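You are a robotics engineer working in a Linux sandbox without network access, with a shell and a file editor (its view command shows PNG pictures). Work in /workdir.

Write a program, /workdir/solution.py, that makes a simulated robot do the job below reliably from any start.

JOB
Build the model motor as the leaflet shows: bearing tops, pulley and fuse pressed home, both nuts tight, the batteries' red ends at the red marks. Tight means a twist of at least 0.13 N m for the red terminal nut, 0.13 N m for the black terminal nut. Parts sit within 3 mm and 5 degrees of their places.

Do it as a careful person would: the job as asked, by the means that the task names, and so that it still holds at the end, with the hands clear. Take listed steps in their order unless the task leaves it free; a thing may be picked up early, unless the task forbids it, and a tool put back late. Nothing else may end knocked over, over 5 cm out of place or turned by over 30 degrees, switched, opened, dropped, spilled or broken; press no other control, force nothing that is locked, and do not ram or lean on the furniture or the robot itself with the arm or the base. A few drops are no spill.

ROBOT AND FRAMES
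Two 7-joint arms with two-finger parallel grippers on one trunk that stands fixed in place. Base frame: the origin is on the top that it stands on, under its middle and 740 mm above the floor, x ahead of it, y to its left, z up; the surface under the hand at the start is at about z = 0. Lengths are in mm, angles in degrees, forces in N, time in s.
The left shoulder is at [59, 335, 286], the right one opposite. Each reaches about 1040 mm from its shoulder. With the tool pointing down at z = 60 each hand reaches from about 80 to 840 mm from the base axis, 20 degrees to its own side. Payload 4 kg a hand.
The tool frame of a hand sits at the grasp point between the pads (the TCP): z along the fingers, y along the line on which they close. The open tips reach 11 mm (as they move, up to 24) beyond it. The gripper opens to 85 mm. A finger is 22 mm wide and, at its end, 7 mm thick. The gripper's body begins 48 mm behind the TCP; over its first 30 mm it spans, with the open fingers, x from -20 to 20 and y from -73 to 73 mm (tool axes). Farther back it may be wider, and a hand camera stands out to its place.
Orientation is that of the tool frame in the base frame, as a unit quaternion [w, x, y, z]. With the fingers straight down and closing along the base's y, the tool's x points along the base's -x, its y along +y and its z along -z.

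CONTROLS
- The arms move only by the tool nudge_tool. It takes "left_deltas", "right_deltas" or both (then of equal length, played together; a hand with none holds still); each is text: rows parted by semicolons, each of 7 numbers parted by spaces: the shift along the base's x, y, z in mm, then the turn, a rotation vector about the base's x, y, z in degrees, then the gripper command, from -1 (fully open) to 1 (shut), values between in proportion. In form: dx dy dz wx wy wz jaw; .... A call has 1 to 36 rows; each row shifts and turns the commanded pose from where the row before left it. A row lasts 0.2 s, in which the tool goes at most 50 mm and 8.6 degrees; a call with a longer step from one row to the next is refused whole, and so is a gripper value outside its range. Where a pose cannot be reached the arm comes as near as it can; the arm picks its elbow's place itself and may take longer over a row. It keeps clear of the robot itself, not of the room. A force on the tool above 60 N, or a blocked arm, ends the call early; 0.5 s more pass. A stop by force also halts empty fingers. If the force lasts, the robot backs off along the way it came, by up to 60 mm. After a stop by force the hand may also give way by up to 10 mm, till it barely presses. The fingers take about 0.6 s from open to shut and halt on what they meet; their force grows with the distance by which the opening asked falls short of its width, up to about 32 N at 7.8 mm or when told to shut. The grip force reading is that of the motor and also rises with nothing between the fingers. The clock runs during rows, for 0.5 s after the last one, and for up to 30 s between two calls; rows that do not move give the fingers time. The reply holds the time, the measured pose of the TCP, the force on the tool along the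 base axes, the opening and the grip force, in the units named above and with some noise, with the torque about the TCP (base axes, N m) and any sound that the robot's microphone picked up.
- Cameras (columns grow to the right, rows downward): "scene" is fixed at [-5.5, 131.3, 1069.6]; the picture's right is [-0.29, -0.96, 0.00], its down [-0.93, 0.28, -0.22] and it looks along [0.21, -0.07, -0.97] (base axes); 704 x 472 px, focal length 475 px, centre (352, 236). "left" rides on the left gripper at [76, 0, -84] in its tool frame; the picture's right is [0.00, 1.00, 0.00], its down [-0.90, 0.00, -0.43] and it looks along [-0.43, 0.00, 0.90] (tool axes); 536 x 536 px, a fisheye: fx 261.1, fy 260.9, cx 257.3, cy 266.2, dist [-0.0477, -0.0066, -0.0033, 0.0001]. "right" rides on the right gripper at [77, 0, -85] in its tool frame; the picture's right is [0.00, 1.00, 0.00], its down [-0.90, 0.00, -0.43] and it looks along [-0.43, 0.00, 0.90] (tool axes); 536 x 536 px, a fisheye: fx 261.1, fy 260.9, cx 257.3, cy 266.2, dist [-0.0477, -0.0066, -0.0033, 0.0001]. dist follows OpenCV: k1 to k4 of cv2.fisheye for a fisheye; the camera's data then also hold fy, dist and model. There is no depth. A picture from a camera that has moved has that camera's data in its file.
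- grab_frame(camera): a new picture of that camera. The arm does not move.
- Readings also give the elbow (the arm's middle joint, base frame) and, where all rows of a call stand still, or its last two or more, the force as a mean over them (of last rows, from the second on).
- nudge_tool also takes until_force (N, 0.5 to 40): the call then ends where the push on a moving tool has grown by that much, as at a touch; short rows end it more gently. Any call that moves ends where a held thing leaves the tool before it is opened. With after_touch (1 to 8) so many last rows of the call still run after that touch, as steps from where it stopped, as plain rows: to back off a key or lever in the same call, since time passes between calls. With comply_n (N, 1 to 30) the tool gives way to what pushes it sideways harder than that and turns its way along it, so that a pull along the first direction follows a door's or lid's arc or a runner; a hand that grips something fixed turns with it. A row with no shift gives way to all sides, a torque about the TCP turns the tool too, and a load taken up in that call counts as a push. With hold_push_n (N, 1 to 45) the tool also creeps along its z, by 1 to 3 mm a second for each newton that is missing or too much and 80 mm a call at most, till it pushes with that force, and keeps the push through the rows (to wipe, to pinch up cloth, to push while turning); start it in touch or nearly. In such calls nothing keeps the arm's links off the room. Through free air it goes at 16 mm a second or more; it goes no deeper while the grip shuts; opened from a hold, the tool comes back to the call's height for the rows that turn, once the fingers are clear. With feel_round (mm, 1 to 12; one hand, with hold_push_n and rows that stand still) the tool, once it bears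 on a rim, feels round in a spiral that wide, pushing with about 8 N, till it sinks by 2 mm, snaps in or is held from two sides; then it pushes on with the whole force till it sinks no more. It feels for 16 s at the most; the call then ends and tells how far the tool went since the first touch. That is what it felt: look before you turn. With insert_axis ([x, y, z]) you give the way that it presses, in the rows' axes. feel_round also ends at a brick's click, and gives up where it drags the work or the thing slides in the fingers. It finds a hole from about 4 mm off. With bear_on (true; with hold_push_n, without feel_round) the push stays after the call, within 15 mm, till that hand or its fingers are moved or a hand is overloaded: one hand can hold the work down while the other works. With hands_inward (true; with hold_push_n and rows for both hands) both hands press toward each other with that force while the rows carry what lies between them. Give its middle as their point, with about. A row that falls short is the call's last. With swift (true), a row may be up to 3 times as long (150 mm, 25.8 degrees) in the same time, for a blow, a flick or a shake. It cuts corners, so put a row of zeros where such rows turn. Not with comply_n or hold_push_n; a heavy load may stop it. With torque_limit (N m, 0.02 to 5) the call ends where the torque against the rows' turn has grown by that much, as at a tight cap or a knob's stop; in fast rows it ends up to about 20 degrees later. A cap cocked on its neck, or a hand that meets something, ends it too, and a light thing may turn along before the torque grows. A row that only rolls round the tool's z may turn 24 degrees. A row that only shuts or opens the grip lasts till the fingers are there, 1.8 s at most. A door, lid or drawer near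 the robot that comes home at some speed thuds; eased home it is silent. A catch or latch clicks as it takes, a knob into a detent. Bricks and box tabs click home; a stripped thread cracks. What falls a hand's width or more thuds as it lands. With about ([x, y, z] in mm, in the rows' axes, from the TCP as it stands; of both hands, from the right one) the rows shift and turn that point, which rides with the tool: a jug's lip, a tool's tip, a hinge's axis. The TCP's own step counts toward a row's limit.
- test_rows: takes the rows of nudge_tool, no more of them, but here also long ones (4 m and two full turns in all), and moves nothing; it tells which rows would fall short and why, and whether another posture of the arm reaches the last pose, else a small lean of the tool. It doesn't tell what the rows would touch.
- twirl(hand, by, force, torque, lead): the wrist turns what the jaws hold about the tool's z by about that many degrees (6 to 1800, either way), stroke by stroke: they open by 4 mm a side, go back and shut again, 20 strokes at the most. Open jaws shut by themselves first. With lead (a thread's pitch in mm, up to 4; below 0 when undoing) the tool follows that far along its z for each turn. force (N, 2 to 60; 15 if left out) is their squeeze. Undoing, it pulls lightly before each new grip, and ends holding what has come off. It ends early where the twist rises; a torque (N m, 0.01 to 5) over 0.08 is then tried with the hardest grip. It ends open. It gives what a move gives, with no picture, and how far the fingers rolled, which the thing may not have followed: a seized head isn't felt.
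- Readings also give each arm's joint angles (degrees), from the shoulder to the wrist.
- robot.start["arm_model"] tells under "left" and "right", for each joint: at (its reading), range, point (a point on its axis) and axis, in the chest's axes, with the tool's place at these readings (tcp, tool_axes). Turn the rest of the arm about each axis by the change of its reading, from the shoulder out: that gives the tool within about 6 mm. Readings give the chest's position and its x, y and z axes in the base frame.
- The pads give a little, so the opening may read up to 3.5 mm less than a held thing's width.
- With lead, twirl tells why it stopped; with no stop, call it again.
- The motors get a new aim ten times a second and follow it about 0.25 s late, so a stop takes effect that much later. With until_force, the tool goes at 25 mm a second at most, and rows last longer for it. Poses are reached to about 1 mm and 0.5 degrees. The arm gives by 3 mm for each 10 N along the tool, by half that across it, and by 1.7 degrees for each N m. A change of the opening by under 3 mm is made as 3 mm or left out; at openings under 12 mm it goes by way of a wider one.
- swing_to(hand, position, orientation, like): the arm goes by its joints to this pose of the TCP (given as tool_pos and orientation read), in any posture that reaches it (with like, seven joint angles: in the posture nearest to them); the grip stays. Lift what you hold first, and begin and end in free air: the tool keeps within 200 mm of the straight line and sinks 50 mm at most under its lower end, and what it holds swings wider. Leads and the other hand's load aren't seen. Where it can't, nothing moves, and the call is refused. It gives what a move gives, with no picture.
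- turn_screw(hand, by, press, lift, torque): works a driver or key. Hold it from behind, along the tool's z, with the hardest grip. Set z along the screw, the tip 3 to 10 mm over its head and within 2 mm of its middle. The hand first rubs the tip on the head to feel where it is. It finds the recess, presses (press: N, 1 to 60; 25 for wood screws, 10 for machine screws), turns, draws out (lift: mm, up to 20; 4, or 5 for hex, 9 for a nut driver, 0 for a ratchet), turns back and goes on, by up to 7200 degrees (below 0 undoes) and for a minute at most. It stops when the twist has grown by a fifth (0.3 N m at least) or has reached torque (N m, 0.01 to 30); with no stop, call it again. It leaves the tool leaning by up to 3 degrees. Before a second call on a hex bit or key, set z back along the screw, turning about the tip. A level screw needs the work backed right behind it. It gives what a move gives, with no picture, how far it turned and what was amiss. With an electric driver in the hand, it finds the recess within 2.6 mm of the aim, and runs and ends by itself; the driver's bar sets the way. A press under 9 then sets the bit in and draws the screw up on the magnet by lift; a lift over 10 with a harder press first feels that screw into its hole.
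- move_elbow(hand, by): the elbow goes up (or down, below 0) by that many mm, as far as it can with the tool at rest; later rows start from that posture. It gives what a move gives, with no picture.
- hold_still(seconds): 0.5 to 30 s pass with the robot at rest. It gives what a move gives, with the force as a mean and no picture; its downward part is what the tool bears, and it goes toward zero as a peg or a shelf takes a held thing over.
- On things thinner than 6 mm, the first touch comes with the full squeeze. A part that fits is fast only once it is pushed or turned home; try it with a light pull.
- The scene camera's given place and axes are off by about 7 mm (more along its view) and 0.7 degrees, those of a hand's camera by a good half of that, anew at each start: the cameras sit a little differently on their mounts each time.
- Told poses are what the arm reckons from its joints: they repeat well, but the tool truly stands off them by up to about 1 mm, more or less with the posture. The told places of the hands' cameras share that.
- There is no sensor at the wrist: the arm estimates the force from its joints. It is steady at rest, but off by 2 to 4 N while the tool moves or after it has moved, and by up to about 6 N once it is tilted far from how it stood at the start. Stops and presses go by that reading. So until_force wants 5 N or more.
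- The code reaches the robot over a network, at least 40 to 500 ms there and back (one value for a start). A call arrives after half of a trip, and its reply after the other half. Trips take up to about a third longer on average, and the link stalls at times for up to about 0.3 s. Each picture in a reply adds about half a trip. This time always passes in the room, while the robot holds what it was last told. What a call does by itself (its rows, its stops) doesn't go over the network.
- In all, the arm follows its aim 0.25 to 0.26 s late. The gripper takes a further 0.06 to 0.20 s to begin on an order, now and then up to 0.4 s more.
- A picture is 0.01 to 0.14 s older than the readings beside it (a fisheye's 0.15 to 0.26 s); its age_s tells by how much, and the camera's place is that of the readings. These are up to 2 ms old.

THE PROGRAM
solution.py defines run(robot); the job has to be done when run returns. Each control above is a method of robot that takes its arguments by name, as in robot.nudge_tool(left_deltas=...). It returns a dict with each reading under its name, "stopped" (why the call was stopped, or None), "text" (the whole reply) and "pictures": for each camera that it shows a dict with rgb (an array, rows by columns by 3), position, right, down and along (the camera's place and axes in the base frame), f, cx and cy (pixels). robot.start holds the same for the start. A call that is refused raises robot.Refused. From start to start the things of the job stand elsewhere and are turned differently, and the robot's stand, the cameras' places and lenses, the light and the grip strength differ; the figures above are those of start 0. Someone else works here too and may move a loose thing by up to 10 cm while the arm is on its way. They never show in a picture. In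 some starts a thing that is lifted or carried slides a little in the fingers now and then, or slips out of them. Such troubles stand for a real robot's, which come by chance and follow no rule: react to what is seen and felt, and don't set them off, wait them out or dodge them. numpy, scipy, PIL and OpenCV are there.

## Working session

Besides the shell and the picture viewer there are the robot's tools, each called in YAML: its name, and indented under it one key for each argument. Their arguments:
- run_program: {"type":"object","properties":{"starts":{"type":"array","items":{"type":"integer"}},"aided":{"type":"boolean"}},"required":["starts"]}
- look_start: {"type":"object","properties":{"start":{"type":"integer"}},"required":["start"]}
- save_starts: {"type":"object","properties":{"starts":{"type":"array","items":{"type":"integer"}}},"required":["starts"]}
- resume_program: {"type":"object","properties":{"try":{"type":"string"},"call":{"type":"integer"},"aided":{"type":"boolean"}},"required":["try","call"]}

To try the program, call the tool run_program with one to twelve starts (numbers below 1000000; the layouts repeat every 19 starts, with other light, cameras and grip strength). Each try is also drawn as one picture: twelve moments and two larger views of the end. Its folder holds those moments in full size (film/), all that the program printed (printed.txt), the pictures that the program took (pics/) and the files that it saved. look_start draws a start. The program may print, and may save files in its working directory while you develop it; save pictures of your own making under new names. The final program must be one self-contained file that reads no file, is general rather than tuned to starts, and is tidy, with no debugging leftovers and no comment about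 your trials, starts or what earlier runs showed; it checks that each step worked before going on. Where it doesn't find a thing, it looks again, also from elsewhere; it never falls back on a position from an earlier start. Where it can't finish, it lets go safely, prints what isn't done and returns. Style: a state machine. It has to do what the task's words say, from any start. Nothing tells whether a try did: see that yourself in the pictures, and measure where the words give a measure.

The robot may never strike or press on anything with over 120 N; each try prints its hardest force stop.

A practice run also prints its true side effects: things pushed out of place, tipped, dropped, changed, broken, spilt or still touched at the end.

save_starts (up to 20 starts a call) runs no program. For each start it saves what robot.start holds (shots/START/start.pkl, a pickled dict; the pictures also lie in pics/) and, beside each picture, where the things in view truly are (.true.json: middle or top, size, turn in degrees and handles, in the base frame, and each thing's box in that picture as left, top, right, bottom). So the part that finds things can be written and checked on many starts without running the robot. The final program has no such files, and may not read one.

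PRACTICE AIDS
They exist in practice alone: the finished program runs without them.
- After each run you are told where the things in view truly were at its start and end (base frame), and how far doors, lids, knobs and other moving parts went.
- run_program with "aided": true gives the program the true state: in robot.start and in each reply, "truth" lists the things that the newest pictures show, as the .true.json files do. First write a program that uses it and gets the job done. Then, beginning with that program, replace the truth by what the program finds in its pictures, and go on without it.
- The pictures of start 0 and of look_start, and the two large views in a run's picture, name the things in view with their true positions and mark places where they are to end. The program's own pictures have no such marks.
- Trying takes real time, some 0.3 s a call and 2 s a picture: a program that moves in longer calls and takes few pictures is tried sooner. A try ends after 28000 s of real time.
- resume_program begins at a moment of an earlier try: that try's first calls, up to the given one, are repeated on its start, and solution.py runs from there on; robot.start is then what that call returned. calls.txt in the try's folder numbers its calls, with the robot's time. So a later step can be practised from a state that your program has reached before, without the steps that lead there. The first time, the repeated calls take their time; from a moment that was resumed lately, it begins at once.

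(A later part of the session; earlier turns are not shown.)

```bash
cd /workdir && cat src/h_room.py src/i_bench.py
```

```text
# ---------------------------------------------------------------------------
# Finding postures and ways that keep clear of the room
# ---------------------------------------------------------------------------

SWIVELS = np.array([0, 20, -20, 40, -40, 65, -65])
TRAVEL_HEIGHT, OWN_SPACE = 115.0, 570.0
LEAFLET_HALF, LEAFLET_LEAN = 210.0, 24.0
MAST = np.array([(-0.2 * z, 0, z, 55 if z < 100 else 27) for z in range(20, 700, 45)], float)
SIGHT = turn(EY, -12) @ EZ


class Room:
    """The large obstacles: the table, the leaflet, the camera mast and the arms themselves."""

    def __init__(self, arms):
        self.arms = arms
        self.leaflet, self.leaflet_half = pose((445, 0, 0), turn(EY, LEAFLET_LEAN)), 1000.0
        self.sides, self.back = [-OWN_SPACE, OWN_SPACE], 620.0
        pedestals = [(*arm.kinematics.shoulder[:2], z, 50) for arm in arms for z in range(0, 300, 35)]
        self.fixed = np.vstack([MAST, pedestals])

    def measure(self, views):
        """Find the table's edges and the leaflet's foot in the pictures."""
        grid = Grid((80, -1000), (760, 1000), 4)
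        table, weights = grid.mosaic(views, 0, lambda v: v.likeness("table"))
        plain = cv2.morphologyEx(((table > 0.6) & (weights > 1e-3)).astype(np.uint8), cv2.MORPH_OPEN, np.ones((3, 3)))
        ys, xs = grid.places[0, plain.sum(0) > 12, 1], grid.places[plain.sum(1) > 12, 0, 0]
        if len(xs) and len(ys):
            self.sides = [min(ys[0] + 15, -OWN_SPACE), max(ys[-1] - 15, OWN_SPACE)]
            self.back = max(xs[-1] - 15, self.back)
        paper = grid.mosaic(views, 0, lambda v: v.likeness("cream"))[0] - table
        best, kernel = 0.6, Grid((-80, -260), (80, 260), grid.cell)
        for yaw in range(-12, 13):
            across, along, _ = np.moveaxis(kernel.points(0) @ turn(EZ, yaw), 2, 0)
            sheet = (across > 0) & (across < 20) & (np.abs(along) < LEAFLET_HALF)
            around = (np.abs(across) < 20) & (np.abs(along) < LEAFLET_HALF + 30) & ~sheet
            match = cv2.filter2D(paper, -1, sheet / sheet.sum() - around / around.sum())
            match[(grid.places[..., 0] < 400) | (grid.places[..., 0] > self.back - 60)] = 0
            if match.max() > best:
                best, foot = match.max(), grid.points(0).reshape(-1, 3)[match.argmax()]
                self.leaflet = pose(foot, turn(EZ, yaw) @ turn(EY, LEAFLET_LEAN))
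                self.leaflet_half = LEAFLET_HALF + 15

    def leeway(self, points):
        """How far points are from the leaflet and the walls."""
        local = apply(inverse(self.leaflet), points)
        leaflet = np.maximum(-local[..., 0], np.abs(local[..., 1]) - self.leaflet_half)
        walls_apart = np.minimum(points[..., 1] - self.sides[0], self.sides[1] - points[..., 1])
        return np.minimum(np.minimum(leaflet, walls_apart), self.back - points[..., 0])

    def other(self, arm):
        return self.arms[1 - self.arms.index(arm)]

    @lru_cache(None)
    def parked(self, arm):
        """Tool pose and joint angles of an arm that waits at its side."""
        out = OWN_SPACE - 100 - abs(arm.kinematics.shoulder[1])
        place = arm.kinematics.shoulder * (1, 1, 0) + (np.sqrt(300 ** 2 - out ** 2), out * arm.side, 330)
        tool = pose(place, downward(180))
        return tool, arm.kinematics.postures(tool, 0)[0]

    def clearance(self, arm, joints, other_joints=None):
        """For each row of joint angles, the least distance to the large obstacles."""
        other = self.other(arm)
        centres, radii = arm.spheres(joints)
        theirs, their_radii = other.spheres(self.parked(other)[1] if other_joints is None else other_joints)
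        least = np.minimum((self.leeway(centres) - radii).min(1), (centres[:, 13:, 2] - radii[13:] - 40).min(1))
        for mine, balls in ((slice(None, -5), self.fixed), (slice(None), np.column_stack([theirs[0], their_radii]))):
            distances = cdist(centres[:, mine].reshape(-1, 3), balls[:, :3]) - balls[:, 3]
            least = np.minimum(least, (distances.min(1).reshape(len(centres), -1) - radii[mine]).min(1))
        return least

    def strain(self, arm, joints, other_joints=None):
        """A cost for postures near a joint's limit, a stretched wrist or an obstacle (inf if unusable)."""
        slack = arm.kinematics.slack(joints).min(1)
        clear = self.clearance(arm, joints, other_joints)
        cost = (2 * np.maximum(1 - slack / 15, 0) + np.maximum(1 - clear / 40, 0) * 2
                + np.maximum(1 - np.abs(joints[:, [1, 5]]).max(1) / 25, 0)
                + np.maximum(1 - np.abs(joints[:, 5]) / 15, 0) * 0.7 + np.maximum(1 - joints[:, 3] / 45, 0) * 4)
        return np.where((slack > 3) & (clear > 6), cost, np.inf)

    def raised(self, arm, tool):
        return shifted(tool, EZ * max(TRAVEL_HEIGHT - arm.lowest(tool), 0))

    def postures(self, arm, tools, other_joints=None):
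        """For each tool pose the best joint angles and their cost; the way up from it counts too."""
        highs = np.repeat([self.raised(arm, tool) for tool in tools], len(SWIVELS), 0)
        swivels = np.tile(SWIVELS, len(tools))
        joints = arm.kinematics.postures(np.repeat(tools, len(SWIVELS), 0), swivels)
        cost = np.full(len(joints), np.inf)
        good = np.flatnonzero(np.isfinite(joints).all(1))
        if len(good):
            cost[good] = self.strain(arm, joints[good], other_joints) + np.abs(swivels[good]) / 90
            good = np.flatnonzero(np.isfinite(cost))
        if len(good):
            high, error = arm.kinematics.follow(joints[good], highs[good], 4)
            cost[good] += np.where(error < 1, 0.3 * self.strain(arm, high, other_joints), np.inf)
        best = cost.reshape(len(tools), -1).argmin(1) + np.arange(len(tools)) * len(SWIVELS)
        return joints[best], cost[best]

    def can_back(self, arm, joints, tool, distance):
        """Whether the arm, in about this posture, reaches a pose and one further back along the fingers."""
        joints, error = arm.kinematics.follow([joints, joints], [tool, backed(tool, distance)], 4)
        return error.max() < 1 and np.isfinite(self.strain(arm, joints)).all()

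    def swing_is_clear(self, arm, start, end):
        path = np.linspace(start, end, 25)
        tools = arm.kinematics.forward(path)[0]
        places = tools[:, :3, 3]
        clear = self.clearance(arm, path, self.other(arm).joints)
        return (min(arm.lowest(tool) for tool in tools) > TRAVEL_HEIGHT - 15
                and clear.min() > min(20, clear[0] - 2, clear[-1] - 2)
                and places[:, 2].min() > places[[0, -1], 2].min() - 40
                and np.linalg.norm(places - np.linspace(places[0], places[-1], 25), axis=1).max() < 180)

    def ways(self, arm, start, end):
        """Chains of postures that lead from start to end, the shorter ones first."""
        yield [end]
        tools = arm.kinematics.forward([start, end])[0]
        middle = arm.kinematics.forward((start + end) / 2)[0][0]
        places = [middle[:3, 3], tools[:, :3, 3].mean(0), *tools[:, :3, 3],
                  arm.kinematics.shoulder + (280, -60 * arm.side, -80)]
        for rise, place, rotation in itertools.product((40, 120, 220), places, (middle, tools[0], tools[1])):
            via, cost = self.postures(arm, [pose(place + EZ * rise, rotation[:3, :3])], self.other(arm).joints)
            if np.isfinite(cost[0]):
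                yield [via[0], end]
        ends = [self.postures(arm, [shifted(tool, EZ * 120)], self.other(arm).joints) for tool in tools]
        if all(np.isfinite(cost[0]) for _, cost in ends):
            yield [joints[0] for joints, _ in ends] + [end]

    def swing(self, arm, joints):
        """Swing from where the arm is in free air to a posture in free air."""
        refusals = 0
        for way in self.ways(arm, arm.joints, joints):
            if refusals < 6 and all(self.swing_is_clear(arm, a, b) for a, b in zip([arm.joints] + way, way)):
                try:
                    for via in way:
                        arm.swing(arm.kinematics.forward(via)[0][0], via)
                    return
                except Refusal:
                    refusals += 1
        raise Refusal(f"there is no free way for the {arm.name} arm")

    def rise(self, arm):
        if arm.lowest(arm.tool) < TRAVEL_HEIGHT - 2:
            arm.slide(self.raised(arm, arm.tool))

    def is_parked(self, arm):
        return gap(arm.tool, self.parked(arm)[0])[0] < 10

    def park(self, arm):
        if not self.is_parked(arm):
            self.rise(arm)
            self.swing(arm, self.parked(arm)[1])

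    def travel(self, arm, tool, joints, alone=True):
        """Up, across and down to a tool pose, with the other arm out of the way."""
        if alone:
            self.park(self.other(arm))
        self.rise(arm)
        self.swing(arm, arm.kinematics.follow(joints, self.raised(arm, tool), 5)[0][0])
        if arm.lowest(tool) < TRAVEL_HEIGHT - 2:
            arm.slide(tool)

    def viewpoints(self, arm, point, distance, rotations):
        """(cost, tool pose, joint angles) for each way to look at a point, the cheapest first."""
        tools = [pose(point - rotation @ (distance * SIGHT + arm.mount[:3, 3]), rotation) for rotation in rotations]
        joints, costs = self.postures(arm, tools)
        found = [(cost + np.abs(q - arm.joints).max() / 150 + slope(-tool[:3, :3] @ SIGHT) / 20, tool, q)
                 for cost, tool, q in zip(costs, tools, joints) if np.isfinite(cost)]
        return sorted(found, key=lambda entry: entry[0])


# ---------------------------------------------------------------------------
# What is known of the things on the table, and the looks that keep it up to date
# ---------------------------------------------------------------------------

CLUTTER_HEIGHT, SURE, SEATED = 12.0, 0.6, 2.6
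LOOKING = [downward(yaw, lean) for yaw in range(0, 360, 30) for lean in (0, 12, 30)]
ALL_ROUND = [downward(yaw, lean) @ turn(EX, roll) for yaw in range(0, 360, 30)
             for lean, roll in ((0, 0), (12, 0), (35, 0), (10, 25), (10, -25))]


def around(point, reach, cell=3):
    return Grid(np.asarray(point) - reach, np.asarray(point) + reach, cell)


def level(frame):
    return pose((*frame[:2, 3], 0), turn(EZ, heading(frame[:3, 0])))


class Bench:
    """The base with what is built on it, the loose parts, and the other things in the way."""

    def __init__(self, room):
        self.room = room
        self.base, self.loose, self.built = None, [], {}
        self.views, self.decoys = [], []
        self.ground = Grid((-30, -1000), (640, 760), 3)
        self.rough = np.ones(self.ground.size, bool)
        self.fixtures = NOTHING

    def placed(self, step):
        return Part(step.kind, self.base.frame @ self.built[step.name])

    def goal(self, step):
        """The frame that a step's part is to have, given how the part that takes it stands."""
        seat = step.seat
        if step.host in self.built:
            change = self.built[step.host] @ inverse(STEP[step.host].seat)
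            seat = pose((*apply(change, seat[:3, 3])[:2], seat[2, 3]), level(change)[:3, :3] @ seat[:3, :3])
        return self.base.frame @ seat

    def way(self, step):
        return self.base.frame[:3, :3] @ step.way

    def is_pinned(self, step):
        """Whether a later step's part has been built over the seat of this one."""
        lifted = Part(step.kind, shifted(self.goal(step), 8 * EZ))
        return any(self.placed(later).share_in(lifted) > 0
                   for later in STEPS[STEPS.index(step) + 1:] if later.name in self.built)

    def things(self, but=None):
        """The base and all parts; but may name one of them, or a step, to be left out."""
        return ([thing for thing in (self.base, *self.loose) if thing is not None and thing is not but]
                + [self.placed(step) for step in STEPS if step.name in self.built and step is not but])

    def blockers(self, but=None):
        return [thing.blocker for thing in self.things(but)]

    def missing(self):
        wanted = [step.kind for step in STEPS if step.name not in self.built]
        for part in self.loose:
            if part.kind in wanted:
                wanted.remove(part.kind)
        return wanted

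    def obstacles(self, point, reach, but=None):
        """Points on all solid things that a hand working at a point could meet."""
        points = np.vstack([self.fixtures] + [thing.cloud for thing in self.things(but)])
        distances = np.linalg.norm(points - point, axis=1)
        points = points[(distances < reach) & (points[:, 2] > 0.2 * distances - 10)]
        points = points[np.argsort(-points[:, 2])]
        return points[np.unique(np.round(points / 2).astype(int) @ (1 << 24, 1 << 12, 1), return_index=True)[1]]

    def clutter(self, view, point):
        """Points on the rims, nests and cloths that a view shows round a point."""
        points = around(point, 60, 1.5).points(CLUTTER_HEIGHT - 4).reshape(-1, 3)
        points = points[sample(view.roughness, view.project(points)) > 0.06]
        behind = view.at_height(view.project(points), TABLE)
        points = points[view.sees(behind, [(thing.kind.shape, thing.frame, 2.5) for thing in self.things()])]
        return np.vstack([points * (1, 1, 0) + EZ * z for z in (CLUTTER_HEIGHT - 5, CLUTTER_HEIGHT)])

    def on_table(self, point):
        return self.room.leeway(point) > 0 and np.hypot(*(self.room.fixed[:, :2] - point[:2]).T).min() > 35

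    def on_base(self, point):
        return (np.abs(apply(inverse(self.base.frame), point))[:2] < BASE.shape.high[:2]).all()

    # Looking

    def look_at(self, point, distance, arms=None, rotations=LOOKING, unlike=(), others=None):
        """Take a picture of a point with an empty hand, if possible from another side than the
        given views and not from behind the others; None if no hand can."""
        point = np.asarray(point, float)
        obstacles = self.obstacles(point, 400)
        options = []
        for arm in (arm for arm in arms or self.room.arms if not len(arm.load)):
            for cost, tool, joints in self.room.viewpoints(arm, point, distance, rotations):
                camera = tool @ arm.mount
                turned = min((gap(camera, v.camera)[1] for v in unlike), default=0)
                aside = min((slope(unit(camera[:3, 3] - point), unit(v.eye - point)) for v in unlike), default=0)
                cost += self.room.is_parked(arm) - min(turned, 70) / 15 - min(aside, 25) / 7
                cost += 5 * any(shape.hides(*(apply(inverse(frame), p) for p in (camera[:3, 3], [point])), 3)[0]
                                for shape, frame, _ in others or ())
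                options.append((cost, arm, tool, joints))
        options.sort(key=lambda option: option[0])
        clear = (o for o in options if hand_clearance(o[2], FULL_OPENING, obstacles) > 15)
        for _, arm, tool, joints in itertools.islice(clear, 5):
            with suppress(Refusal):
                self.room.rise(arm)
                arm.open_to(FULL_OPENING)
                self.room.travel(arm, tool, joints)
                return arm.look()
        return None

    def look_twice(self, point, distance=170, earlier=(), others=None):
        """Pictures of a point from two more sides, added to the earlier ones."""
        views = list(earlier)
        for _ in range(2):
            views += filter(None, [self.look_at(point, distance, unlike=views, others=others)])
        if not views:
            raise Trouble("no camera can be brought there")
        return views

    def sweep(self, places, distance=260):
        """Add pictures of those of the places that are on the table to the views."""
        for x, y in places:
            if self.room.sides[0] + 110 < y < self.room.sides[1] - 110:
                self.views = self.views[-27:] + list(filter(None, [self.look_at((x, y, 0), distance)]))

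    # The base

    def find_base(self, views):
        """Search the views, one at a time, for the base; tells whether it was found."""
        grid, found = Grid((60, -600), (540, 600), 8), []
        for place in itertools.islice(filter(self.on_table, spots(BASE, views, grid, TABLE)), 3):
            for view in best_views(views, place, 80, 2):
                found += [locate_base(view, frame) for frame in guesses(BASE, [view], place, TABLE)]
        trace('find_base', [(round(f.support, 2), np.round(f.frame[:3, 3])) for f in found])
        best = max(found, key=lambda f: f.support, default=None)
        if best is None or best.support < 0.35:
            return False
        self.base = Part(BASE, level(best.frame))
        return True

    def track_base(self, views, others=()):
        """Refit the base in new views; tells whether it still stands about where it did."""
        others = [*others, *self.blockers(self.base)]
        for doubt in (2.5, 8):
            found = fit(BASE.shape, self.base.frame, views, (doubt, doubt, 1, 0.3, 0.3, doubt),
                        reaches(views, self.base.middle, doubt), others, level(self.base.frame))
            trace('base', round(found.support, 2), np.round(found.frame[:3, 3] - self.base.frame[:3, 3], 2), round(found.frame[2, 3], 1))
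            if found.support > 0.5:
                self.base.frame = found.frame
                return True
        return False

    def regain_base(self):
        """Find the base again after it has been moved."""
        views = self.look_twice(self.base.middle, 260)
        if not (self.find_base(views) and self.track_base(self.look_twice(self.base.middle, 200))):
            raise Trouble("the base is not to be seen")

    def calibrate(self, arm):
        """Learn how an arm's camera sits by looking at the base from several sides."""
        views = []
        for _ in range(9):
            view = self.look_at(apply(self.base.frame, EZ * PLATE), 185, [arm], ALL_ROUND, views)
            if view is not None and locate_base(view, self.base.frame).support < 0.4:
                before = self.base.frame
                if self.find_base([view]) and gap(before, self.base.frame)[0] > 8:
                    views, self.views = [view], []
            elif view is not None:
                views.append(view)
            frame = calibrate(arm.lens, views, self.base.frame) if len(views) >= 5 else None
            if frame is not None:
                self.base.frame, arm.calibrated = frame, True
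                self.views += views
                return
        raise Trouble(f"the {arm.name} camera could not be calibrated on the base")

    # The loose parts

    def search(self, views, grid, on_base):
        """The missing parts that the views show on the table, or else on the base's plate."""
        known = self.things() + self.decoys
        found = search(self.missing(), views, grid, known, self.on_table)
        if on_base and not found:
            found = search(self.missing(), views, grid, known[1:], self.on_base, PLATE + 2)
        return found

    def seek(self, on_base=False):
        """Search the views for the parts that are still missing."""
        while self.missing() and self.views:
            found = self.search(self.views, self.ground, on_base)
            self.loose += found
            if not found:
                break

    def examine(self, part):
        """Look closely at a doubtful part from two sides, and keep what is found there."""
        self.loose.remove(part)
        views = self.look_twice(part.middle)
        for thing in self.search(views, around(part.middle, 130), self.on_base(part.middle)):
            if np.linalg.norm(thing.middle - part.middle) < 25 and thing.score > 0.5:
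                thing.score = max(thing.score, SURE)
            if thing.score >= SURE:
                self.loose.append(thing)
        if not any(thing.overlaps(part) for thing in self.loose):
            self.decoys.append(part)

    def map_ground(self):
        """Note where the table is not known to be bare, and the stands that the armature lies on."""
        rough, weights = self.ground.mosaic(self.views, 3, lambda v: np.float32(v.roughness > 0.035))
        table = self.ground.mosaic(self.views, 0, lambda v: v.likeness("table"))[0]
        self.rough = (rough > 0.25) | (weights < 0.02) | (table < 0.4)
        for part in self.loose:
            if part.kind is ARMATURE and ARMATURE.foot(part.frame) > 7:
                self.fixtures = apply(pose(part.frame[:3, 3], level(part.frame)[:3, :3]), STANDS.cloud)

    def free_spots(self, part, count=3):
        """Places on bare ground, well apart, where a part may be set down; the handiest first."""
        taken = self.rough.copy()
        for points in [self.fixtures] + [thing.cloud for thing in self.things(part)]:
            taken[self.ground.cells(points)] = True
        room = cv2.distanceTransform(np.uint8(~taken), cv2.DIST_L2, 5) * self.ground.cell - part.kind.shape.radius
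        points = self.ground.points(TABLE)
        merit = np.where(room > 8, np.minimum(room, 45) - np.hypot(points[..., 0] - 300, 0.4 * points[..., 1]) / 6, -np.inf)
        found = []
        while len(found) < count and np.isfinite(merit.max()):
            found.append(points.reshape(-1, 3)[merit.argmax()])
            merit[np.linalg.norm(points - found[-1], axis=2) < 130] = -np.inf
        return found

    # The built parts

    def check(self, step, views, last_seen, finished):
        """Measure a part that should be in its seat; gives whether it is, and the best fit.

        A part that is not yet finished may stand short of its seat."""
        kind, way, others = step.kind, self.way(step), self.blockers(step)
        goal = self.goal(step)
        last_seen, slack = kind.nearest(last_seen, goal), 0.0 if finished else 6.0
        marks = corners(kind.shape.low, kind.shape.high)

        def error(frame):
            misses = apply(kind.nearest(frame, goal), marks) - apply(goal, marks)
            return np.linalg.norm(misses + way * np.clip(-misses.mean(0) @ way, 0, slack), axis=1).max()
        fits = [fit(kind.shape, start, views, spread, (5, 3, 2, 1.5), others, basis=self.base.frame[:3, :3])
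                for start, spread in ((goal, (0.6, 0.6, 0.15, 0.3, 0.3, 1)), (last_seen, (2, 2, 2, 2, 2, 3)),
                                      (shifted(goal, -4 * way), (2, 2, 2, 2, 2, 3)))]
        possible = [f for f in fits[1:] if (f.frame - goal)[:3] @ (*kind.shape.middle, 1) @ way < 1.5]
        best = max([fits[0], *possible], key=lambda f: f.support * (1.15 if f is fits[0] else 1))
        trace('check', step.name, [(round(f.support, 2), round(error(f.frame), 1)) for f in fits], np.round(apply(inverse(self.base.frame), kind.nearest(best.frame, goal)[:3, 3]) - step.seat[:3, 3], 1))
        seated = best.support > 0.35 and error(best.frame) < SEATED
        if seated:
            self.built[step.name] = inverse(self.base.frame) @ kind.nearest(best.frame, goal)
        return seated, best
```

```bash
cd /workdir && cat src/j_grasp.py; cat dev.py build.py sub.py py lg sl
```

```text
# ---------------------------------------------------------------------------
# Choosing a grasp that suits both the place where a part lies and the place where it goes
# ---------------------------------------------------------------------------

# A bearing is one orientation of the tool in a part's frame, with many places for the TCP.
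Bearing = namedtuple("Bearing", "rotation width places costs")
Stand = namedtuple("Stand", "frame opening joints")
Plan = namedtuple("Plan", "cost arm grasp width pick place")

HOVER, STEEPEST, AMPLE = 45.0, 68.0, 6.0


def clearances(rotation, places, width, points):
    """The hand's distance from the points, up to AMPLE, for TCP places in the plane between its pads."""
    local, shifts = (points - places[0]) @ rotation, (places - places[0]) @ rotation
    x, y, z = local[:, 0], np.abs(local[:, 1]), local[:, 2]
    (x0, _, z0), (x1, _, z1) = shifts.min(0) - AMPLE, shifts.max(0) + AMPLE
    least = np.full(len(places), AMPLE)
    for low, high in hand_boxes(round(2 * width) / 2):
        near = ((z < high[2] + z1) & (z > low[2] + z0) & (y > low[1] - AMPLE) & (y < high[1] + AMPLE)
                & (x < high[0] + x1) & (x > low[0] + x0))
        if near.any():
            middle, half = (low + high) / 2, (high - low) / 2
            out = np.maximum(np.abs(x[near] - middle[0] - shifts[:, :1]) - half[0],
                             np.abs(z[near] - middle[2] - shifts[:, 2:]) - half[2])
            least = np.minimum(least, np.maximum(out, np.abs(y[near] - middle[1]) - half[1]).min(1))
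    return least


@lru_cache(None)
def bearings(kind):
    """The ways to hold a part, costed by how firm each is."""
    found, centre = [], kind.shape.skin[0].mean(0)
    for (axis, *bounds), sign, angle in itertools.product(kind.grips, BOTH, np.arange(0, 360, 7.5)):
        low, high = np.array(bounds, float).T
        middle, width = (low + high) / 2, high[axis] - low[axis]
        face = np.array(list(itertools.product(
            *([middle[k]] if k == axis else ticks(low[k], high[k], (high - low).max() / 20) for k in range(3)))))
        y = sign * np.eye(3)[axis]
        rotation = axes(y, turn(y, angle) @ np.roll(y, 1))
        x, _, z = ((face - middle) @ rotation).T
        offset, depth = (a.reshape(-1, 1) for a in np.meshgrid(
            np.linspace(-1, 1, 17) * (x.max() + 7), np.geomspace(2.6, min(np.ptp(z) + 8, 22), 16)))
        inside = np.minimum(PAD_HALF_WIDTH - np.abs(x - offset), z.min() + depth - z)
        share = (inside > 0) / np.maximum((inside > 0).sum(1, keepdims=True), 1)
        touch = share @ face
        spread = np.sqrt(np.maximum(share @ (face ** 2).sum(1) - (touch ** 2).sum(1), 0))
        deepest = ((z.min() + depth - z) * (inside > 0)).max(1)
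        costs = ((2.5 + 0.12 * np.linalg.norm((touch - centre)[:, :2], axis=1)) / (spread + 0.5)
                 + 0.025 * np.abs(share @ x - offset[:, 0]) + np.maximum(6 - inside.max(1), 0) / 8
                 + 1.5 * np.maximum(1 - deepest / 16, 0) ** 2 + 0.002 * depth[:, 0] + max(width - 60, 0) / 40)
        places = middle + np.hstack([offset, 0 * offset, z.min() + depth - fingertip(width)]) @ rotation.T
        usable = (inside.max(1) > 2) & (clearances(rotation, places, width + 2, kind.shape.cloud) > 0)
        if usable.any():
            found.append(Bearing(rotation, width, places[usable], costs[usable]))
    return found


class Station:
    """One end of a carry: the frames that the part may have there, and what is in the way.

    path lists where the open hand is on its way there, each as a distance back along its fingers
    and a shift; coaxial asks for a tool that stands on the part's upright axis."""

    def __init__(self, room, frames, floor, points, clutter, plays, path, coaxial=False):
        self.room, self.frames, self.floor, self.coaxial = room, np.array(frames), floor, coaxial
        self.points, self.clutter, self.plays, self.path = points, clutter, plays, path

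    def leaning(self, bearing):
        """For each frame, a cost for a tool that does not point straight down; inf if it leans too far."""
        camera_side, closing, fingers = (self.frames[:, 2, :3] @ bearing.rotation).T
        lean = np.degrees(np.arccos(np.clip(-fingers, -1, 1)))
        cost = 0.8 * (lean / 45) ** 2 + lean / 300 + 4 * np.abs(closing) + 0.3 * np.maximum(-camera_side, 0)
        return np.where((lean < (3 if self.coaxial else STEEPEST)) & (np.abs(closing) < 0.45), cost, np.inf)

    def nearness(self, frame, bearing):
        """For each place of a bearing, a cost for nearness to other things, and the best opening."""
        rotation, places = frame[:3, :3] @ bearing.rotation, apply(frame, bearing.places)
        lowest = (hand_corners(bearing.width) @ rotation[2]).min() + places[:, 2] - self.floor
        usable = (lowest > 0.6) & ((np.hypot(*bearing.places[:, :2].T) < 0.5) | (not self.coaxial))
        shut = clearances(rotation, places, bearing.width, self.points)
        swept = np.vstack([self.points] + [self.points + back * rotation[:, 2] - shift for back, shift in self.path])
        openings, costs = np.minimum(bearing.width + np.array(self.plays), FULL_OPENING), []
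        for rank, opening in enumerate(openings):
            clear = np.minimum(shut, clearances(rotation, places, opening, swept))
            low = np.minimum(*(clearances(rotation, places, w, self.clutter) for w in (bearing.width, opening)))
            cost = (1.2 * (1 - clear / AMPLE) ** 2 + 1.5 * np.clip(1 - low / 2, 0, 1.5)
                    + 0.1 * np.maximum(2.5 - lowest, 0) + 0.15 * rank)
            costs.append(np.where(usable & (clear > 0.6), cost, np.inf))
        return np.min(costs, 0), openings[np.argmin(costs, 0)]

    def stands(self, bearing, arms, limit):
        """For each arm: the least cost at each place of a bearing, and the stand that gives it."""
        leaning = self.leaning(bearing)
        frames, leaning = self.frames[leaning < limit], leaning[leaning < limit]
        tools = frames @ pose(bearing.places[bearing.costs.argmin()], bearing.rotation)
        known, result = {}, {}
        for arm in arms if len(frames) else []:
            joints, strain = self.room.postures(arm, tools)
            least = leaning + 0.5 * strain
            costs, stands = np.full(len(bearing.costs), np.inf), np.full(len(bearing.costs), None)
            for i in np.argsort(least):
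                if least[i] >= min(limit, (costs + bearing.costs - bearing.costs.min()).min() + 0.2):
                    break
                if i not in known:
                    known[i] = self.nearness(frames[i], bearing)
                for k in np.flatnonzero(least[i] + known[i][0] < costs):
                    costs[k], stands[k] = least[i] + known[i][0][k], Stand(frames[i], known[i][1][k], joints[i])
            if np.isfinite(costs).any():
                result[arm] = costs, stands
        return result


def plan_carry(kind, source, target, arms, limit=np.inf):
    """The cheapest plan to take a part from one station to another, or None."""
    options = [(b.costs.min(), source.leaning(b).min(), target.leaning(b).min(), b) for b in bearings(kind)]
    best = None
    for hold, lean_here, lean_there, bearing in sorted(options, key=lambda option: sum(option[:3])):
        if hold + lean_here + lean_there >= limit:
            break
        there = target.stands(bearing, arms, limit - hold - lean_here)
        for arm, (costs, picks) in source.stands(bearing, list(there), limit - hold - lean_there).items():
            total = bearing.costs + costs + there[arm][0]
            k = total.argmin()
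            grasp, ends = pose(bearing.places[k], bearing.rotation), (picks[k], there[arm][1][k])
            if total[k] < limit and all(source.room.can_back(arm, end.joints, end.frame @ grasp, back)
                                        for end, back in zip(ends, (HOVER, 15))):
                best, limit = Plan(total[k], arm, grasp, bearing.width, *ends), total[k] - 0.02
    return best


def pick_station(bench, part, clutter=NOTHING):
    """Where a part lies: the hand comes straight down, then along its fingers."""
    path = [(HOVER / 2, 0), (HOVER, 0), (HOVER, 30 * EZ)]
    return Station(bench.room, part.kind.variants(part.frame), max(part.kind.foot(part.frame), 0),
                   np.vstack([bench.obstacles(part.middle, 230, part), part.bumps]), clutter, (14, 8), path)


def seat_station(bench, step, part):
    """Where a part goes on the motor: it comes along the step's way, and the hand leaves backward."""
    way, goal = bench.way(step), bench.goal(step)
    path = [(25, 0), (0, -(step.depth + 8) * way)]
    return Station(bench.room, step.kind.spins(shifted(goal, -step.drop * way)), 2.0,
                   bench.obstacles(goal[:3, 3], 230, part), NOTHING, (7,), path, step.finish == "tighten")


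def table_station(bench, part, frames, floor=0.5):
    """A free spot where a part may be set down in one of the given frames."""
    spot = apply(frames[0], part.kind.shape.middle)
    return Station(bench.room, frames, floor, bench.obstacles(spot, 230, part), NOTHING, (10,), [(HOVER, 0)])


def lying(kind, rest, spot):
    """The frames of a part that rests on a spot, turned any way."""
    frames = []
    for alike in kind.alike:
        if all(slope((rest @ alike[:3, :3])[2], frame[2, :3]) > 1 for frame in frames):
            frames += [kind.resting(turn(EZ, yaw) @ rest, spot) @ alike for yaw in range(0, 360, 15)]
    return frames


def stops(bench, part, target, limit):
    """Stations on the table from which a part can be carried to a target, with the cost of that."""
    kind, square = part.kind, part.kind.steadied(part.frame)
    rests = list(kind.stands)
    if square is not None and all(gap(kind.nearest(frame, square), square)[1] > 20
                                  for rest in rests for frame in lying(kind, rest, (0, 0, 0))):
        rests.append(square[:3, :3])
    for rest, spot in itertools.product(rests, bench.free_spots(part)):
        frames = lying(kind, rest, spot)
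        for _ in range(2):
            plan = frames and plan_carry(kind, table_station(bench, part, frames), target, bench.room.arms, limit)
            if not plan:
                break
            near = [gap(kind.nearest(f, plan.pick.frame), plan.pick.frame)[1] < 20 for f in frames]
            trace('stop', np.round(rest[2]), spot, round(plan.cost, 2))
            yield plan.cost, table_station(bench, part, list(itertools.compress(frames, near)))
            frames = [f for f, used in zip(frames, near) if not used]


def plan_route(bench, part, source, seat, toll):
    """The first carry on a part's cheapest way to its seat, and whether it ends there.

    The part may be set down on the table up to twice, at a toll, to be taken anew."""
    def risk(cost):
        return share * cost + 1.5 * max(cost - 5.5, 0)

    targets, best, least = [(0.0, seat)], (None, True), np.inf
    for share, enough in ((1.0, 3.2), (0.6, 5.6), (0.6, np.inf)):
        for ahead, target in targets:
            plan = plan_carry(part.kind, source, target, bench.room.arms, (least - ahead) / share)
            trace('first', round(ahead, 2), plan and round(plan.cost, 2))
            if plan is not None and ahead + risk(plan.cost) < least:
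                best, least = (plan, target is seat), ahead + risk(plan.cost) - 0.1
        if least < np.inf and best[0].cost < enough or enough == np.inf:
            break
        targets = sorted(((ahead + risk(cost) + toll, stop) for ahead, target in targets[:1]
                          for cost, stop in stops(bench, part, target, (least - ahead - toll - 0.3) / share)),
                         key=lambda entry: entry[0])
    return best
import sys,pickle,time,json,os,glob,traceback,io,zlib
import numpy as np
class Rec:
    """robot wrapper that records every call"""
    def __init__(s,robot,n=0):
        s._r=robot; s.start=robot.start; s.Refused=robot.Refused; s.n=n; s.f=open('log.txt','w'); s.rec=open('rec.pkl','wb'); s.t0=time.time(); s.last=robot.start
        pickle.dump(('start',{},robot.start),s.rec)
    def log(s,*a):
        with np.printoptions(suppress=True,precision=2,legacy='1.25'): print(f'[{s.n} {time.time()-s.t0:.0f}s]',*a,file=s.f,flush=True)
    def __getattr__(s,name):
        if name.startswith('_'): raise AttributeError(name)
        def f(**k):
            try: r=getattr(s._r,name)(**k)
            except s.Refused as e:
                s.log('REFUSED',name,e); pickle.dump((name,k,('refused',str(e))),s.rec); raise
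            s.n+=1
            q=r
            if r.get('pictures'): q=dict(r,pictures={c:dict(p,rgb=None) for c,p in r['pictures'].items()})
            pickle.dump((name,k,q,s.n),s.rec); s.rec.flush(); s.last=r
            return r
        return f
def kinds():
    import core
    return {k.name:k for k in vars(core).values() if isinstance(k,core.Kind)}
class Pk(pickle.Pickler):
    def persistent_id(s,o):
        import core
        if isinstance(o,Rec): return ('robot',)
        if isinstance(o,core.Kind): return ('kind',o.name)
        if isinstance(o,core.Step): return ('step',o.name)
        if isinstance(o,core.View): return ('view',o.file,o.lens,o.blockers[0][1],o.width)
def view_from(file,lens,tool,width):
    import core,cv2
    p=json.load(open(file.replace('.png','.json'))); p['rgb']=cv2.imread(file)[:,:,::-1]
    v=core.View(p,lens,[(core.hand_shape(width),tool,1.0)]); v.file=file; v.width=width; return v
class Un(pickle.Unpickler):
    def persistent_load(s,p):
        import core
        if p[0]=='robot': return s.robot
        if p[0]=='kind': return kinds()[p[1]]
        if p[0]=='step': return core.STEP[p[1]]
        if p[1] not in s.cache: s.cache[p[1]]=view_from(*p[1:])
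        return s.cache[p[1]]
def load(run,call,robot=None):
    u=Un(open(sorted(glob.glob(f'/workdir/runs/{run}/ck/{call:04d}_*.pkl'))[0],'rb')); u.robot=robot; u.cache={}; return u.load()
def nearest(r,kind,point):
    from truth import KEY
    name={'bearing post':'post','brush holder':'holder','bearing top':'top'}.get(kind.name,kind.name)
    ts=[t for t in r.last.get('truth',[]) if KEY.get(t['name'])==name]
    return min(ts,key=lambda t:np.linalg.norm(point-t['centre']),default=None)
def main(robot,resume=None,state=None,hook=None):
    import core
    r=Rec(robot,resume[1] if resume else 0); os.makedirs('ck',exist_ok=True); os.makedirs('v',exist_ok=True); count=[0]
    look=core.Arm.look
    def look2(arm):
        import cv2
        v=look(arm); v.width=round(arm.width); v.file=os.path.abspath(f'v/{r.n:04d}.png'); p=r.last['pictures'][arm.name]
        cv2.imwrite(v.file,np.ascontiguousarray(p['rgb'][:,:,::-1])); json.dump({k:np.asarray(x).tolist() for k,x in p.items() if k!='rgb'},open(v.file.replace('.png','.json'),'w')); return v
    core.Arm.look=look2
    def trace(*a):
        if a[0]=='state':
            job,st=a[1:]; count[0]+=1
            Pk(open(f'ck/{r.n:04d}_{count[0]:03d}.pkl','wb')).dump((job,st.__name__)); r.log('==',st.__name__,job.step and job.step.name)
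            if hook: hook(job,st,r)
        elif a[0]=='read':
            if a[1].get('heard'): r.log('HEARD',a[1]['heard'])
        elif a[0]=='part':
            t=nearest(r,a[1].kind,a[1].middle)
            if t: r.log('  T part err',np.round(a[1].middle-t['centre'],1),'tilt',t['tilt'],round(core.slope(a[1].frame[:3,2])))
        elif a[0]=='inhand':
            job=a[1]; arm=job.plan.arm; k=job.part.kind; m=core.apply(job.held,k.shape.middle); t=nearest(r,k,core.apply(arm.tool,m))
            if t: r.log('  T inhand',np.round(core.apply(core.inverse(arm.tool),t['centre'])-m,1),'tilt',t['tilt'],round(core.slope((arm.tool@job.held)[:3,2])))
        elif a[0]=='aim': pass
        else: r.log(*a)
    core.trace=trace
    try:
        if resume:
            job,name=load(*resume,r)
            for arm in job.arms: arm.read(robot.start) if arm.name+'_tool_pos' in robot.start else None
            st=state(job,r) if state else getattr(job,name)
        else: job=core.Job(r); st=job.survey
        job.run(st)
    except StopIteration: r.log('stopped by hook')
    except Exception: r.log(traceback.format_exc()); print('EXCEPTION')
def records(run):
    f=open(glob.glob(f'/workdir/runs/{run}*/rec.pkl')[0],'rb'); out=[]
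    while True:
        try: out.append(pickle.load(f))
        except (EOFError,pickle.UnpicklingError): return out
import glob,re,sys
def text(): return ''.join(open(f).read() for f in sorted(glob.glob('/workdir/src/*.py')))
def final(): return re.sub(r'(?m)^ *trace\(.*\n','',text())
if __name__=='__main__':
    t=text()+'\n\ndef trace(*a): pass\n'
    if t!=open('/workdir/core.py').read(): open('/workdir/core.py','w').write(t)
    print(len(t.splitlines()),'lines')
def sub(f,*pairs):
    f='/workdir/src/'+f+'.py' if '.' not in f else f
    s=open(f).read()
    for a,b in zip(pairs[::2],pairs[1::2]):
        assert s.count(a)==1,(f,a,s.count(a)); s=s.replace(a,b)
    open(f,'w').write(s)
#!/bin/bash
cd /workdir && python build.py >/dev/null && PYTHONPATH=$PYTHONPATH:/workdir OMP_NUM_THREADS=1 OPENBLAS_NUM_THREADS=1 python "$@"
#!/bin/bash
# lg run from to [exclude-regex]
awk -v a=${2:-0} -v b=${3:-99999} '{ if (match($0,/^\[[0-9]+ /)) n=substr($0,2,RLENGTH-2)+0; if (n>=a && n<=b) print }' /workdir/runs/$1/log.txt | grep -Ev "${4:-== (sight|prepare|approach|choose|carry|insert|recover)|steady|T part|base 0\.[5-9]}" | sed -E 's/^\[([0-9]+) [0-9]+s\]/\1/; s/array//g; s/  +/ /g; s/([0-9]\.[0-9]{2})[0-9]+/\1/g' | cut -c1-170
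#!/bin/bash
# sl run step [extra-exclude] : log from the first sight of a step
n=$(grep -m1 "== sight $2" runs/$1/log.txt | sed -E 's/^\[([0-9]+).*/\1/'); ./lg $1 $n 99999 "== (sight|prepare|approach|choose|carry|insert|recover|take)|steady|base 0\.[5-9]|stop |first|stock|T part${3:+|$3}"
```

```bash
cd /workdir && sed -n 1,260p src/k_job.py
```

```text
# ---------------------------------------------------------------------------
# The job: a state machine whose states are methods that return the next state
# ---------------------------------------------------------------------------

SURVEYS = [
    [(340, 130), (130, 150), (320, 360), (340, -130), (130, -150), (320, -360), (330, -590), (150, -530)],
    [(430, 270), (230, 260), (160, 480), (400, 0), (430, -270), (220, -270), (230, -470), (430, -500)],
    [(520, 350), (330, 520), (60, 200), (150, 0), (60, -200), (520, -350), (250, -740), (500, -680)],
]
ATTEMPTS, LANDED, THIN = 10, 1.7, 8.0


class Job:
    def __init__(self, robot):
        self.sounds = []
        self.arms = [Arm(robot, name, self.sounds) for name in ("left", "right")]
        self.room = Room(self.arms)
        self.bench = Bench(self.room)
        self.fast, self.failures, self.hints = set(), Counter(), []
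        self.step = self.part = self.plan = self.held = self.last_seen = self.spot = None
        self.sights, self.regrasps = [], Counter()

    def run(self, state):
        while state is not None:
            trace('state', self, state)
            try:
                state = state()
            except Trouble as trouble:
                name = self.step.name if self.step else "looking"
                print(f"{name}: {trouble}")
                trace('TROUBLE', trouble)
                self.failures[name] += 1
                state = self.recover if self.failures[name] < ATTEMPTS else self.finish

    def is_done(self, step):
        return step.name in self.bench.built and (step.finish is None or step.name in self.fast)

    # Finding the kit

    def survey(self):
        """Map the table, find the base, and calibrate both hand cameras on it."""
        bench = self.bench
        bench.views = []
        for places in SURVEYS:
            bench.sweep(places)
            self.room.measure(bench.views)
            if bench.find_base(bench.views):
                break
        else:
            raise Trouble("the base is not to be seen")
        for arm in sorted(self.arms, key=self.room.is_parked):
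            bench.calibrate(arm)
        bench.sweep([p for p in SURVEYS[0] if all(np.hypot(*(v.eye[:2] - p)) > 110 for v in bench.views)])
        self.room.measure(bench.views)
        bench.seek()
        bench.map_ground()
        return self.take_stock

    def take_stock(self):
        """Make sure of every loose part, looking near the hints and then all over for missing ones."""
        bench = self.bench
        places = [hint[:2] + by for hint in self.hints for by in ((0, 0), (-50, 50), (40, -60))]
        places += [place for survey in SURVEYS[1:] + SURVEYS[:1] for place in survey]
        bench.decoys = [decoy for decoy in bench.decoys if decoy.misses > 1]
        for _ in range(50):
            trace('stock', [(p.kind.name, round(p.score, 2), np.round(p.middle)) for p in bench.loose if p.score < SURE], [k.name for k in bench.missing()])
            doubtful = [part for part in bench.loose if part.score < SURE]
            if doubtful:
                bench.examine(doubtful[0])
            elif bench.missing() and places:
                bench.sweep(places[:3], 220)
                places = places[3:]
            else:
                break
            bench.seek(on_base=self.step is not None)
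        self.hints, bench.views = [], []
        return self.choose

    # Taking a part

    def choose(self):
        """Take the next step of the leaflet, and the loose part that suits it best."""
        if "pop" in self.sounds:
            self.fast -= {step.name for step in STEPS if step.finish != "tighten"}
        self.sounds.clear()
        self.step = next((step for step in STEPS if not self.is_done(step)), None)
        if self.step is None:
            return self.inspect
        if self.step.name in self.bench.built:
            return getattr(self, self.step.finish)
        if self.bench.is_pinned(self.step):
            return self.finish
        parts = [part for part in self.bench.loose if part.kind is self.step.kind]
        if not parts:
            self.failures[self.step.name] += 2
            raise Trouble("the part has not been found")
        plans = [(plan_carry(part.kind, pick_station(self.bench, part), seat_station(self.bench, self.step, part),
                             self.arms), part) for part in parts]
        self.plan, self.part = min(plans, key=lambda p: (p[0].cost if p[0] else 99) + 3 * p[1].misses
                                   - 200 * self.bench.on_base(p[1].middle))
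        return self.sight

    def sight(self):
        """Look at the part from straight above, if possible with the hand that is to take it."""
        bench, part, plan, view = self.bench, self.part, self.plan, None
        if plan is not None:
            yaw = heading((plan.pick.frame @ plan.grasp)[:3, 1]) - 90
            rotations = [downward(yaw + a, lean) for a in (0, 30, -30) for lean in (12, 0)]
            view = bench.look_at(part.middle, 165, [plan.arm], rotations)
        self.sights = bench.look_twice(part.middle) if view is None else [view]
        self.refind()
        return self.prepare

    def refind(self):
        bench, part = self.bench, self.part
        floor, others = PLATE + 2 if bench.on_base(part.middle) else FLOOR, bench.blockers(part)
        found = identify(part.kind, self.sights, part.middle, floor, others, part.frame, part.trust)
        trace('refind', found and (round(found.score, 2), np.round(found.middle, 1), np.round(gap(part.kind.nearest(found.frame, part.frame), part.frame), 1), round(part.kind.foot(found.frame), 1)))
        if found is None or found.score < 0.4:
            bench.loose.remove(part)
            self.hints = [part.middle]
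            raise Trouble("the part is not where it was")
        part.frame = part.kind.nearest(steady(part.kind, self.sights, found.frame, others), part.frame)
        trace('part', part)

    def prepare(self):
        """Plan the carry: straight to the seat, or first to a spot where the part can be taken better."""
        bench, part, step = self.bench, self.part, self.step
        source = pick_station(bench, part, bench.clutter(self.sights[0], part.middle))
        toll = 0.8 + self.regrasps[step.name]
        self.plan, direct = plan_route(bench, part, source, seat_station(bench, step, part), toll)
        if self.plan is None:
            part.bumps = NOTHING
            raise Trouble("there is no way to take the part")
        self.spot = None if direct else self.plan.place
        trace('plan', self.plan.arm.name, round(self.plan.cost, 2), round(self.plan.width, 1), round(self.plan.pick.opening), [round(slope(-(s.frame @ self.plan.grasp)[:3, 2])) for s in (self.plan.pick, self.plan.place)], np.round(self.plan.grasp[:3, 3], 1), '' if direct else 'STAGE')
        return self.approach

    def approach(self):
        """Hover over the part and measure it from there; plan again if it lies otherwise."""
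        part, plan, arm = self.part, self.plan, self.plan.arm
        self.room.rise(arm)
        arm.open_to(FULL_OPENING if plan.pick.opening > 60 else 60)
        self.room.travel(arm, backed(plan.pick.frame @ plan.grasp, HOVER), plan.pick.joints)
        self.sights.append(arm.look())
        self.refind()
        distance, angle = gap(part.kind.nearest(part.frame, plan.pick.frame), plan.pick.frame)
        return self.prepare if (distance > 3.5 or angle > 8) and len(self.sights) < 4 else self.pick

    def pick(self):
        """Lower the fingers round the part and close them on it."""
        part, plan, arm = self.part, self.plan, self.plan.arm
        frame = part.kind.nearest(part.frame, plan.pick.frame)
        tool = frame @ plan.grasp
        arm.open_to(plan.pick.opening)
        arm.slide(backed(tool, 30))
        if arm.probe(tool, 3.0) or np.ptp(part.cloud[:, 2]) < THIN and arm.probe(shifted(tool, -9 * EZ), 0.8):
            trace('touched', np.round(apply(inverse(tool), arm.tool[:3, 3]), 1), overlap(arm.tool, plan.width, part.cloud), arm.lowest(arm.tool))
            if min(overlap(arm.tool, plan.width, part.cloud), part.cloud[:, 2].max() - arm.lowest(arm.tool)) < 3.2:
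                part.bumps = np.vstack([part.bumps, apply(arm.tool, finger_ends(plan.pick.opening))])
                arm.slide(backed(arm.tool, HOVER), 8)
                raise Trouble("a finger met something on its way down")
            arm.nudge([np.r_[EZ, 0, 0, 0]])
        arm.open_to(0)
        trace('closed', arm.width, plan.width, np.round(apply(inverse(tool), arm.tool[:3, 3]), 1))
        if not plan.width - 4 < arm.width < plan.width + 2:
            self.miss()
        self.held = self.measure_grasp(frame)
        self.bench.loose.remove(part)
        self.hints = [part.middle]
        arm.load = apply(self.held, corners(part.kind.shape.low, part.kind.shape.high))
        trace('inhand', self)
        arm.slide(shifted(arm.tool, 25 * EZ), 6)
        return self.carry if self.spot is None else self.set_down

    def measure_grasp(self, frame):
        """How a part that lay at a frame sits in the hand, from a picture taken before it is lifted."""
        arm, kind = self.plan.arm, self.part.kind
        held, view = inverse(arm.tool) @ frame, arm.look()
        held[1, 3] = inverse(self.plan.grasp)[1, 3]
        found = max((fit(kind.shape, arm.tool @ held, [view], (1.2, 0.3, 0.1, 0.3, 0.3, 0.3), widths,
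                         basis=arm.tool[:3, :3]) for widths in ((5, 3.5, 2.5, 1.5), (2.5, 2, 1.5))),
                    key=lambda f: f.support)
        trace('grasp', round(found.support, 2), np.round(apply(inverse(arm.tool) @ found.frame, kind.shape.middle) - apply(held, kind.shape.middle), 2))
        if found.support < 0.3 and not self.part.misses:
            self.miss()
        return inverse(arm.tool) @ found.frame if found.support > 0.45 else held

    def miss(self):
        """Let go after a grasp that failed; what is missed twice with empty fingers is no part."""
        part, arm = self.part, self.plan.arm
        part.misses += 1 if arm.width < 3 else 0.1
        arm.open_to(self.plan.pick.opening)
        arm.slide(backed(arm.tool, HOVER), 8)
        if part.misses >= 2:
            self.bench.loose.remove(part)
            self.bench.decoys.append(part)
        raise Trouble("the fingers did not close on the part")

    # Carrying it

    def holds(self):
        return self.held is not None and self.plan.arm.width > 2.5

    def check_hold(self, view, way=-EZ):
        """Make sure that the part is still held, and note how far it has slid that way in the fingers."""
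        arm, kind = self.plan.arm, self.part.kind
        self.hints = [self.hints[0], (self.hints[0] + arm.tool[:3, 3]) / 2, arm.tool[:3, 3]]
        if not self.holds():
            raise Trouble("the part has slipped out of the fingers")
        before = arm.tool @ self.held
        fits = [fit(kind.shape, shifted(before, slide * way), [view], (0.3, 0.3, 1 if slide else 0.3, 0.3, 0.3, 0.3),
                    (2.5, 2, 1.5), self.bench.blockers()) for slide in (0, *range(3, 15, 2))]
        best = max(fits, key=lambda f: f.support * (1.08 if f is fits[0] else 1))
        slide = (apply(best.frame, kind.shape.middle) - apply(before, kind.shape.middle)) @ way
        trace('hold', ' '.join(f'{f.support:.2f}' for f in fits), round(slide, 1))
        if best.support > 0.42 and slide > 1.8:
            self.held = inverse(arm.tool) @ shifted(before, slide * way)
            arm.load = apply(self.held, corners(kind.shape.low, kind.shape.high))
        trace('inhand', self)

    def seated(self):
        """The tool's pose with the held part in its seat."""
        goal, kind = self.bench.goal(self.step), self.step.kind
        if kind.round_axis is not None:
            goal = kind.spun(goal, (self.plan.arm.tool @ self.held)[:3, 1])
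        return goal @ inverse(self.held)

    def observe(self):
        """Measure the held part and the base in one picture; tells whether the base is still there."""
        arm = self.plan.arm
        view = arm.look()
        self.check_hold(view)
        return self.bench.track_base([view], [(self.step.kind.shape, arm.tool @ self.held, 1.0)])

    def stand_at(self, station):
        """Where the hand, holding the part as it does, best stands at a station; None if nowhere."""
        arm, grasp = self.plan.arm, inverse(self.held)
        bearing = Bearing(grasp[:3, :3], self.plan.width, grasp[None, :3, 3], np.zeros(1))
        found = station.stands(bearing, [arm], np.inf).get(arm)
        return found and found[1][0]

    def carry(self):
        """Take the part over its seat and line it up."""
        arm, step, plan = self.plan.arm, self.step, self.plan
        hover = shifted(plan.place.frame @ plan.grasp, -self.bench.way(step) * (step.depth + 7))
        self.room.travel(arm, self.room.raised(arm, hover), plan.place.joints)
        if not self.observe():
            self.bench.regain_base()
            raise Trouble("the base has been moved")
        arm.slide(shifted(self.seated(), -self.bench.way(step) * (step.depth + 8)), 12)
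        return self.insert

    def set_down(self):
        """Stand the held part on a free spot, to take it again from there."""
        bench, part, arm = self.bench, self.part, self.plan.arm
        stations = (table_station(bench, part, lying(part.kind, rest, spot), floor) for floor in (0.5, -20)
                    for rest in [part.frame[:3, :3]] + part.kind.stands for spot in bench.free_spots(part, 6))
```

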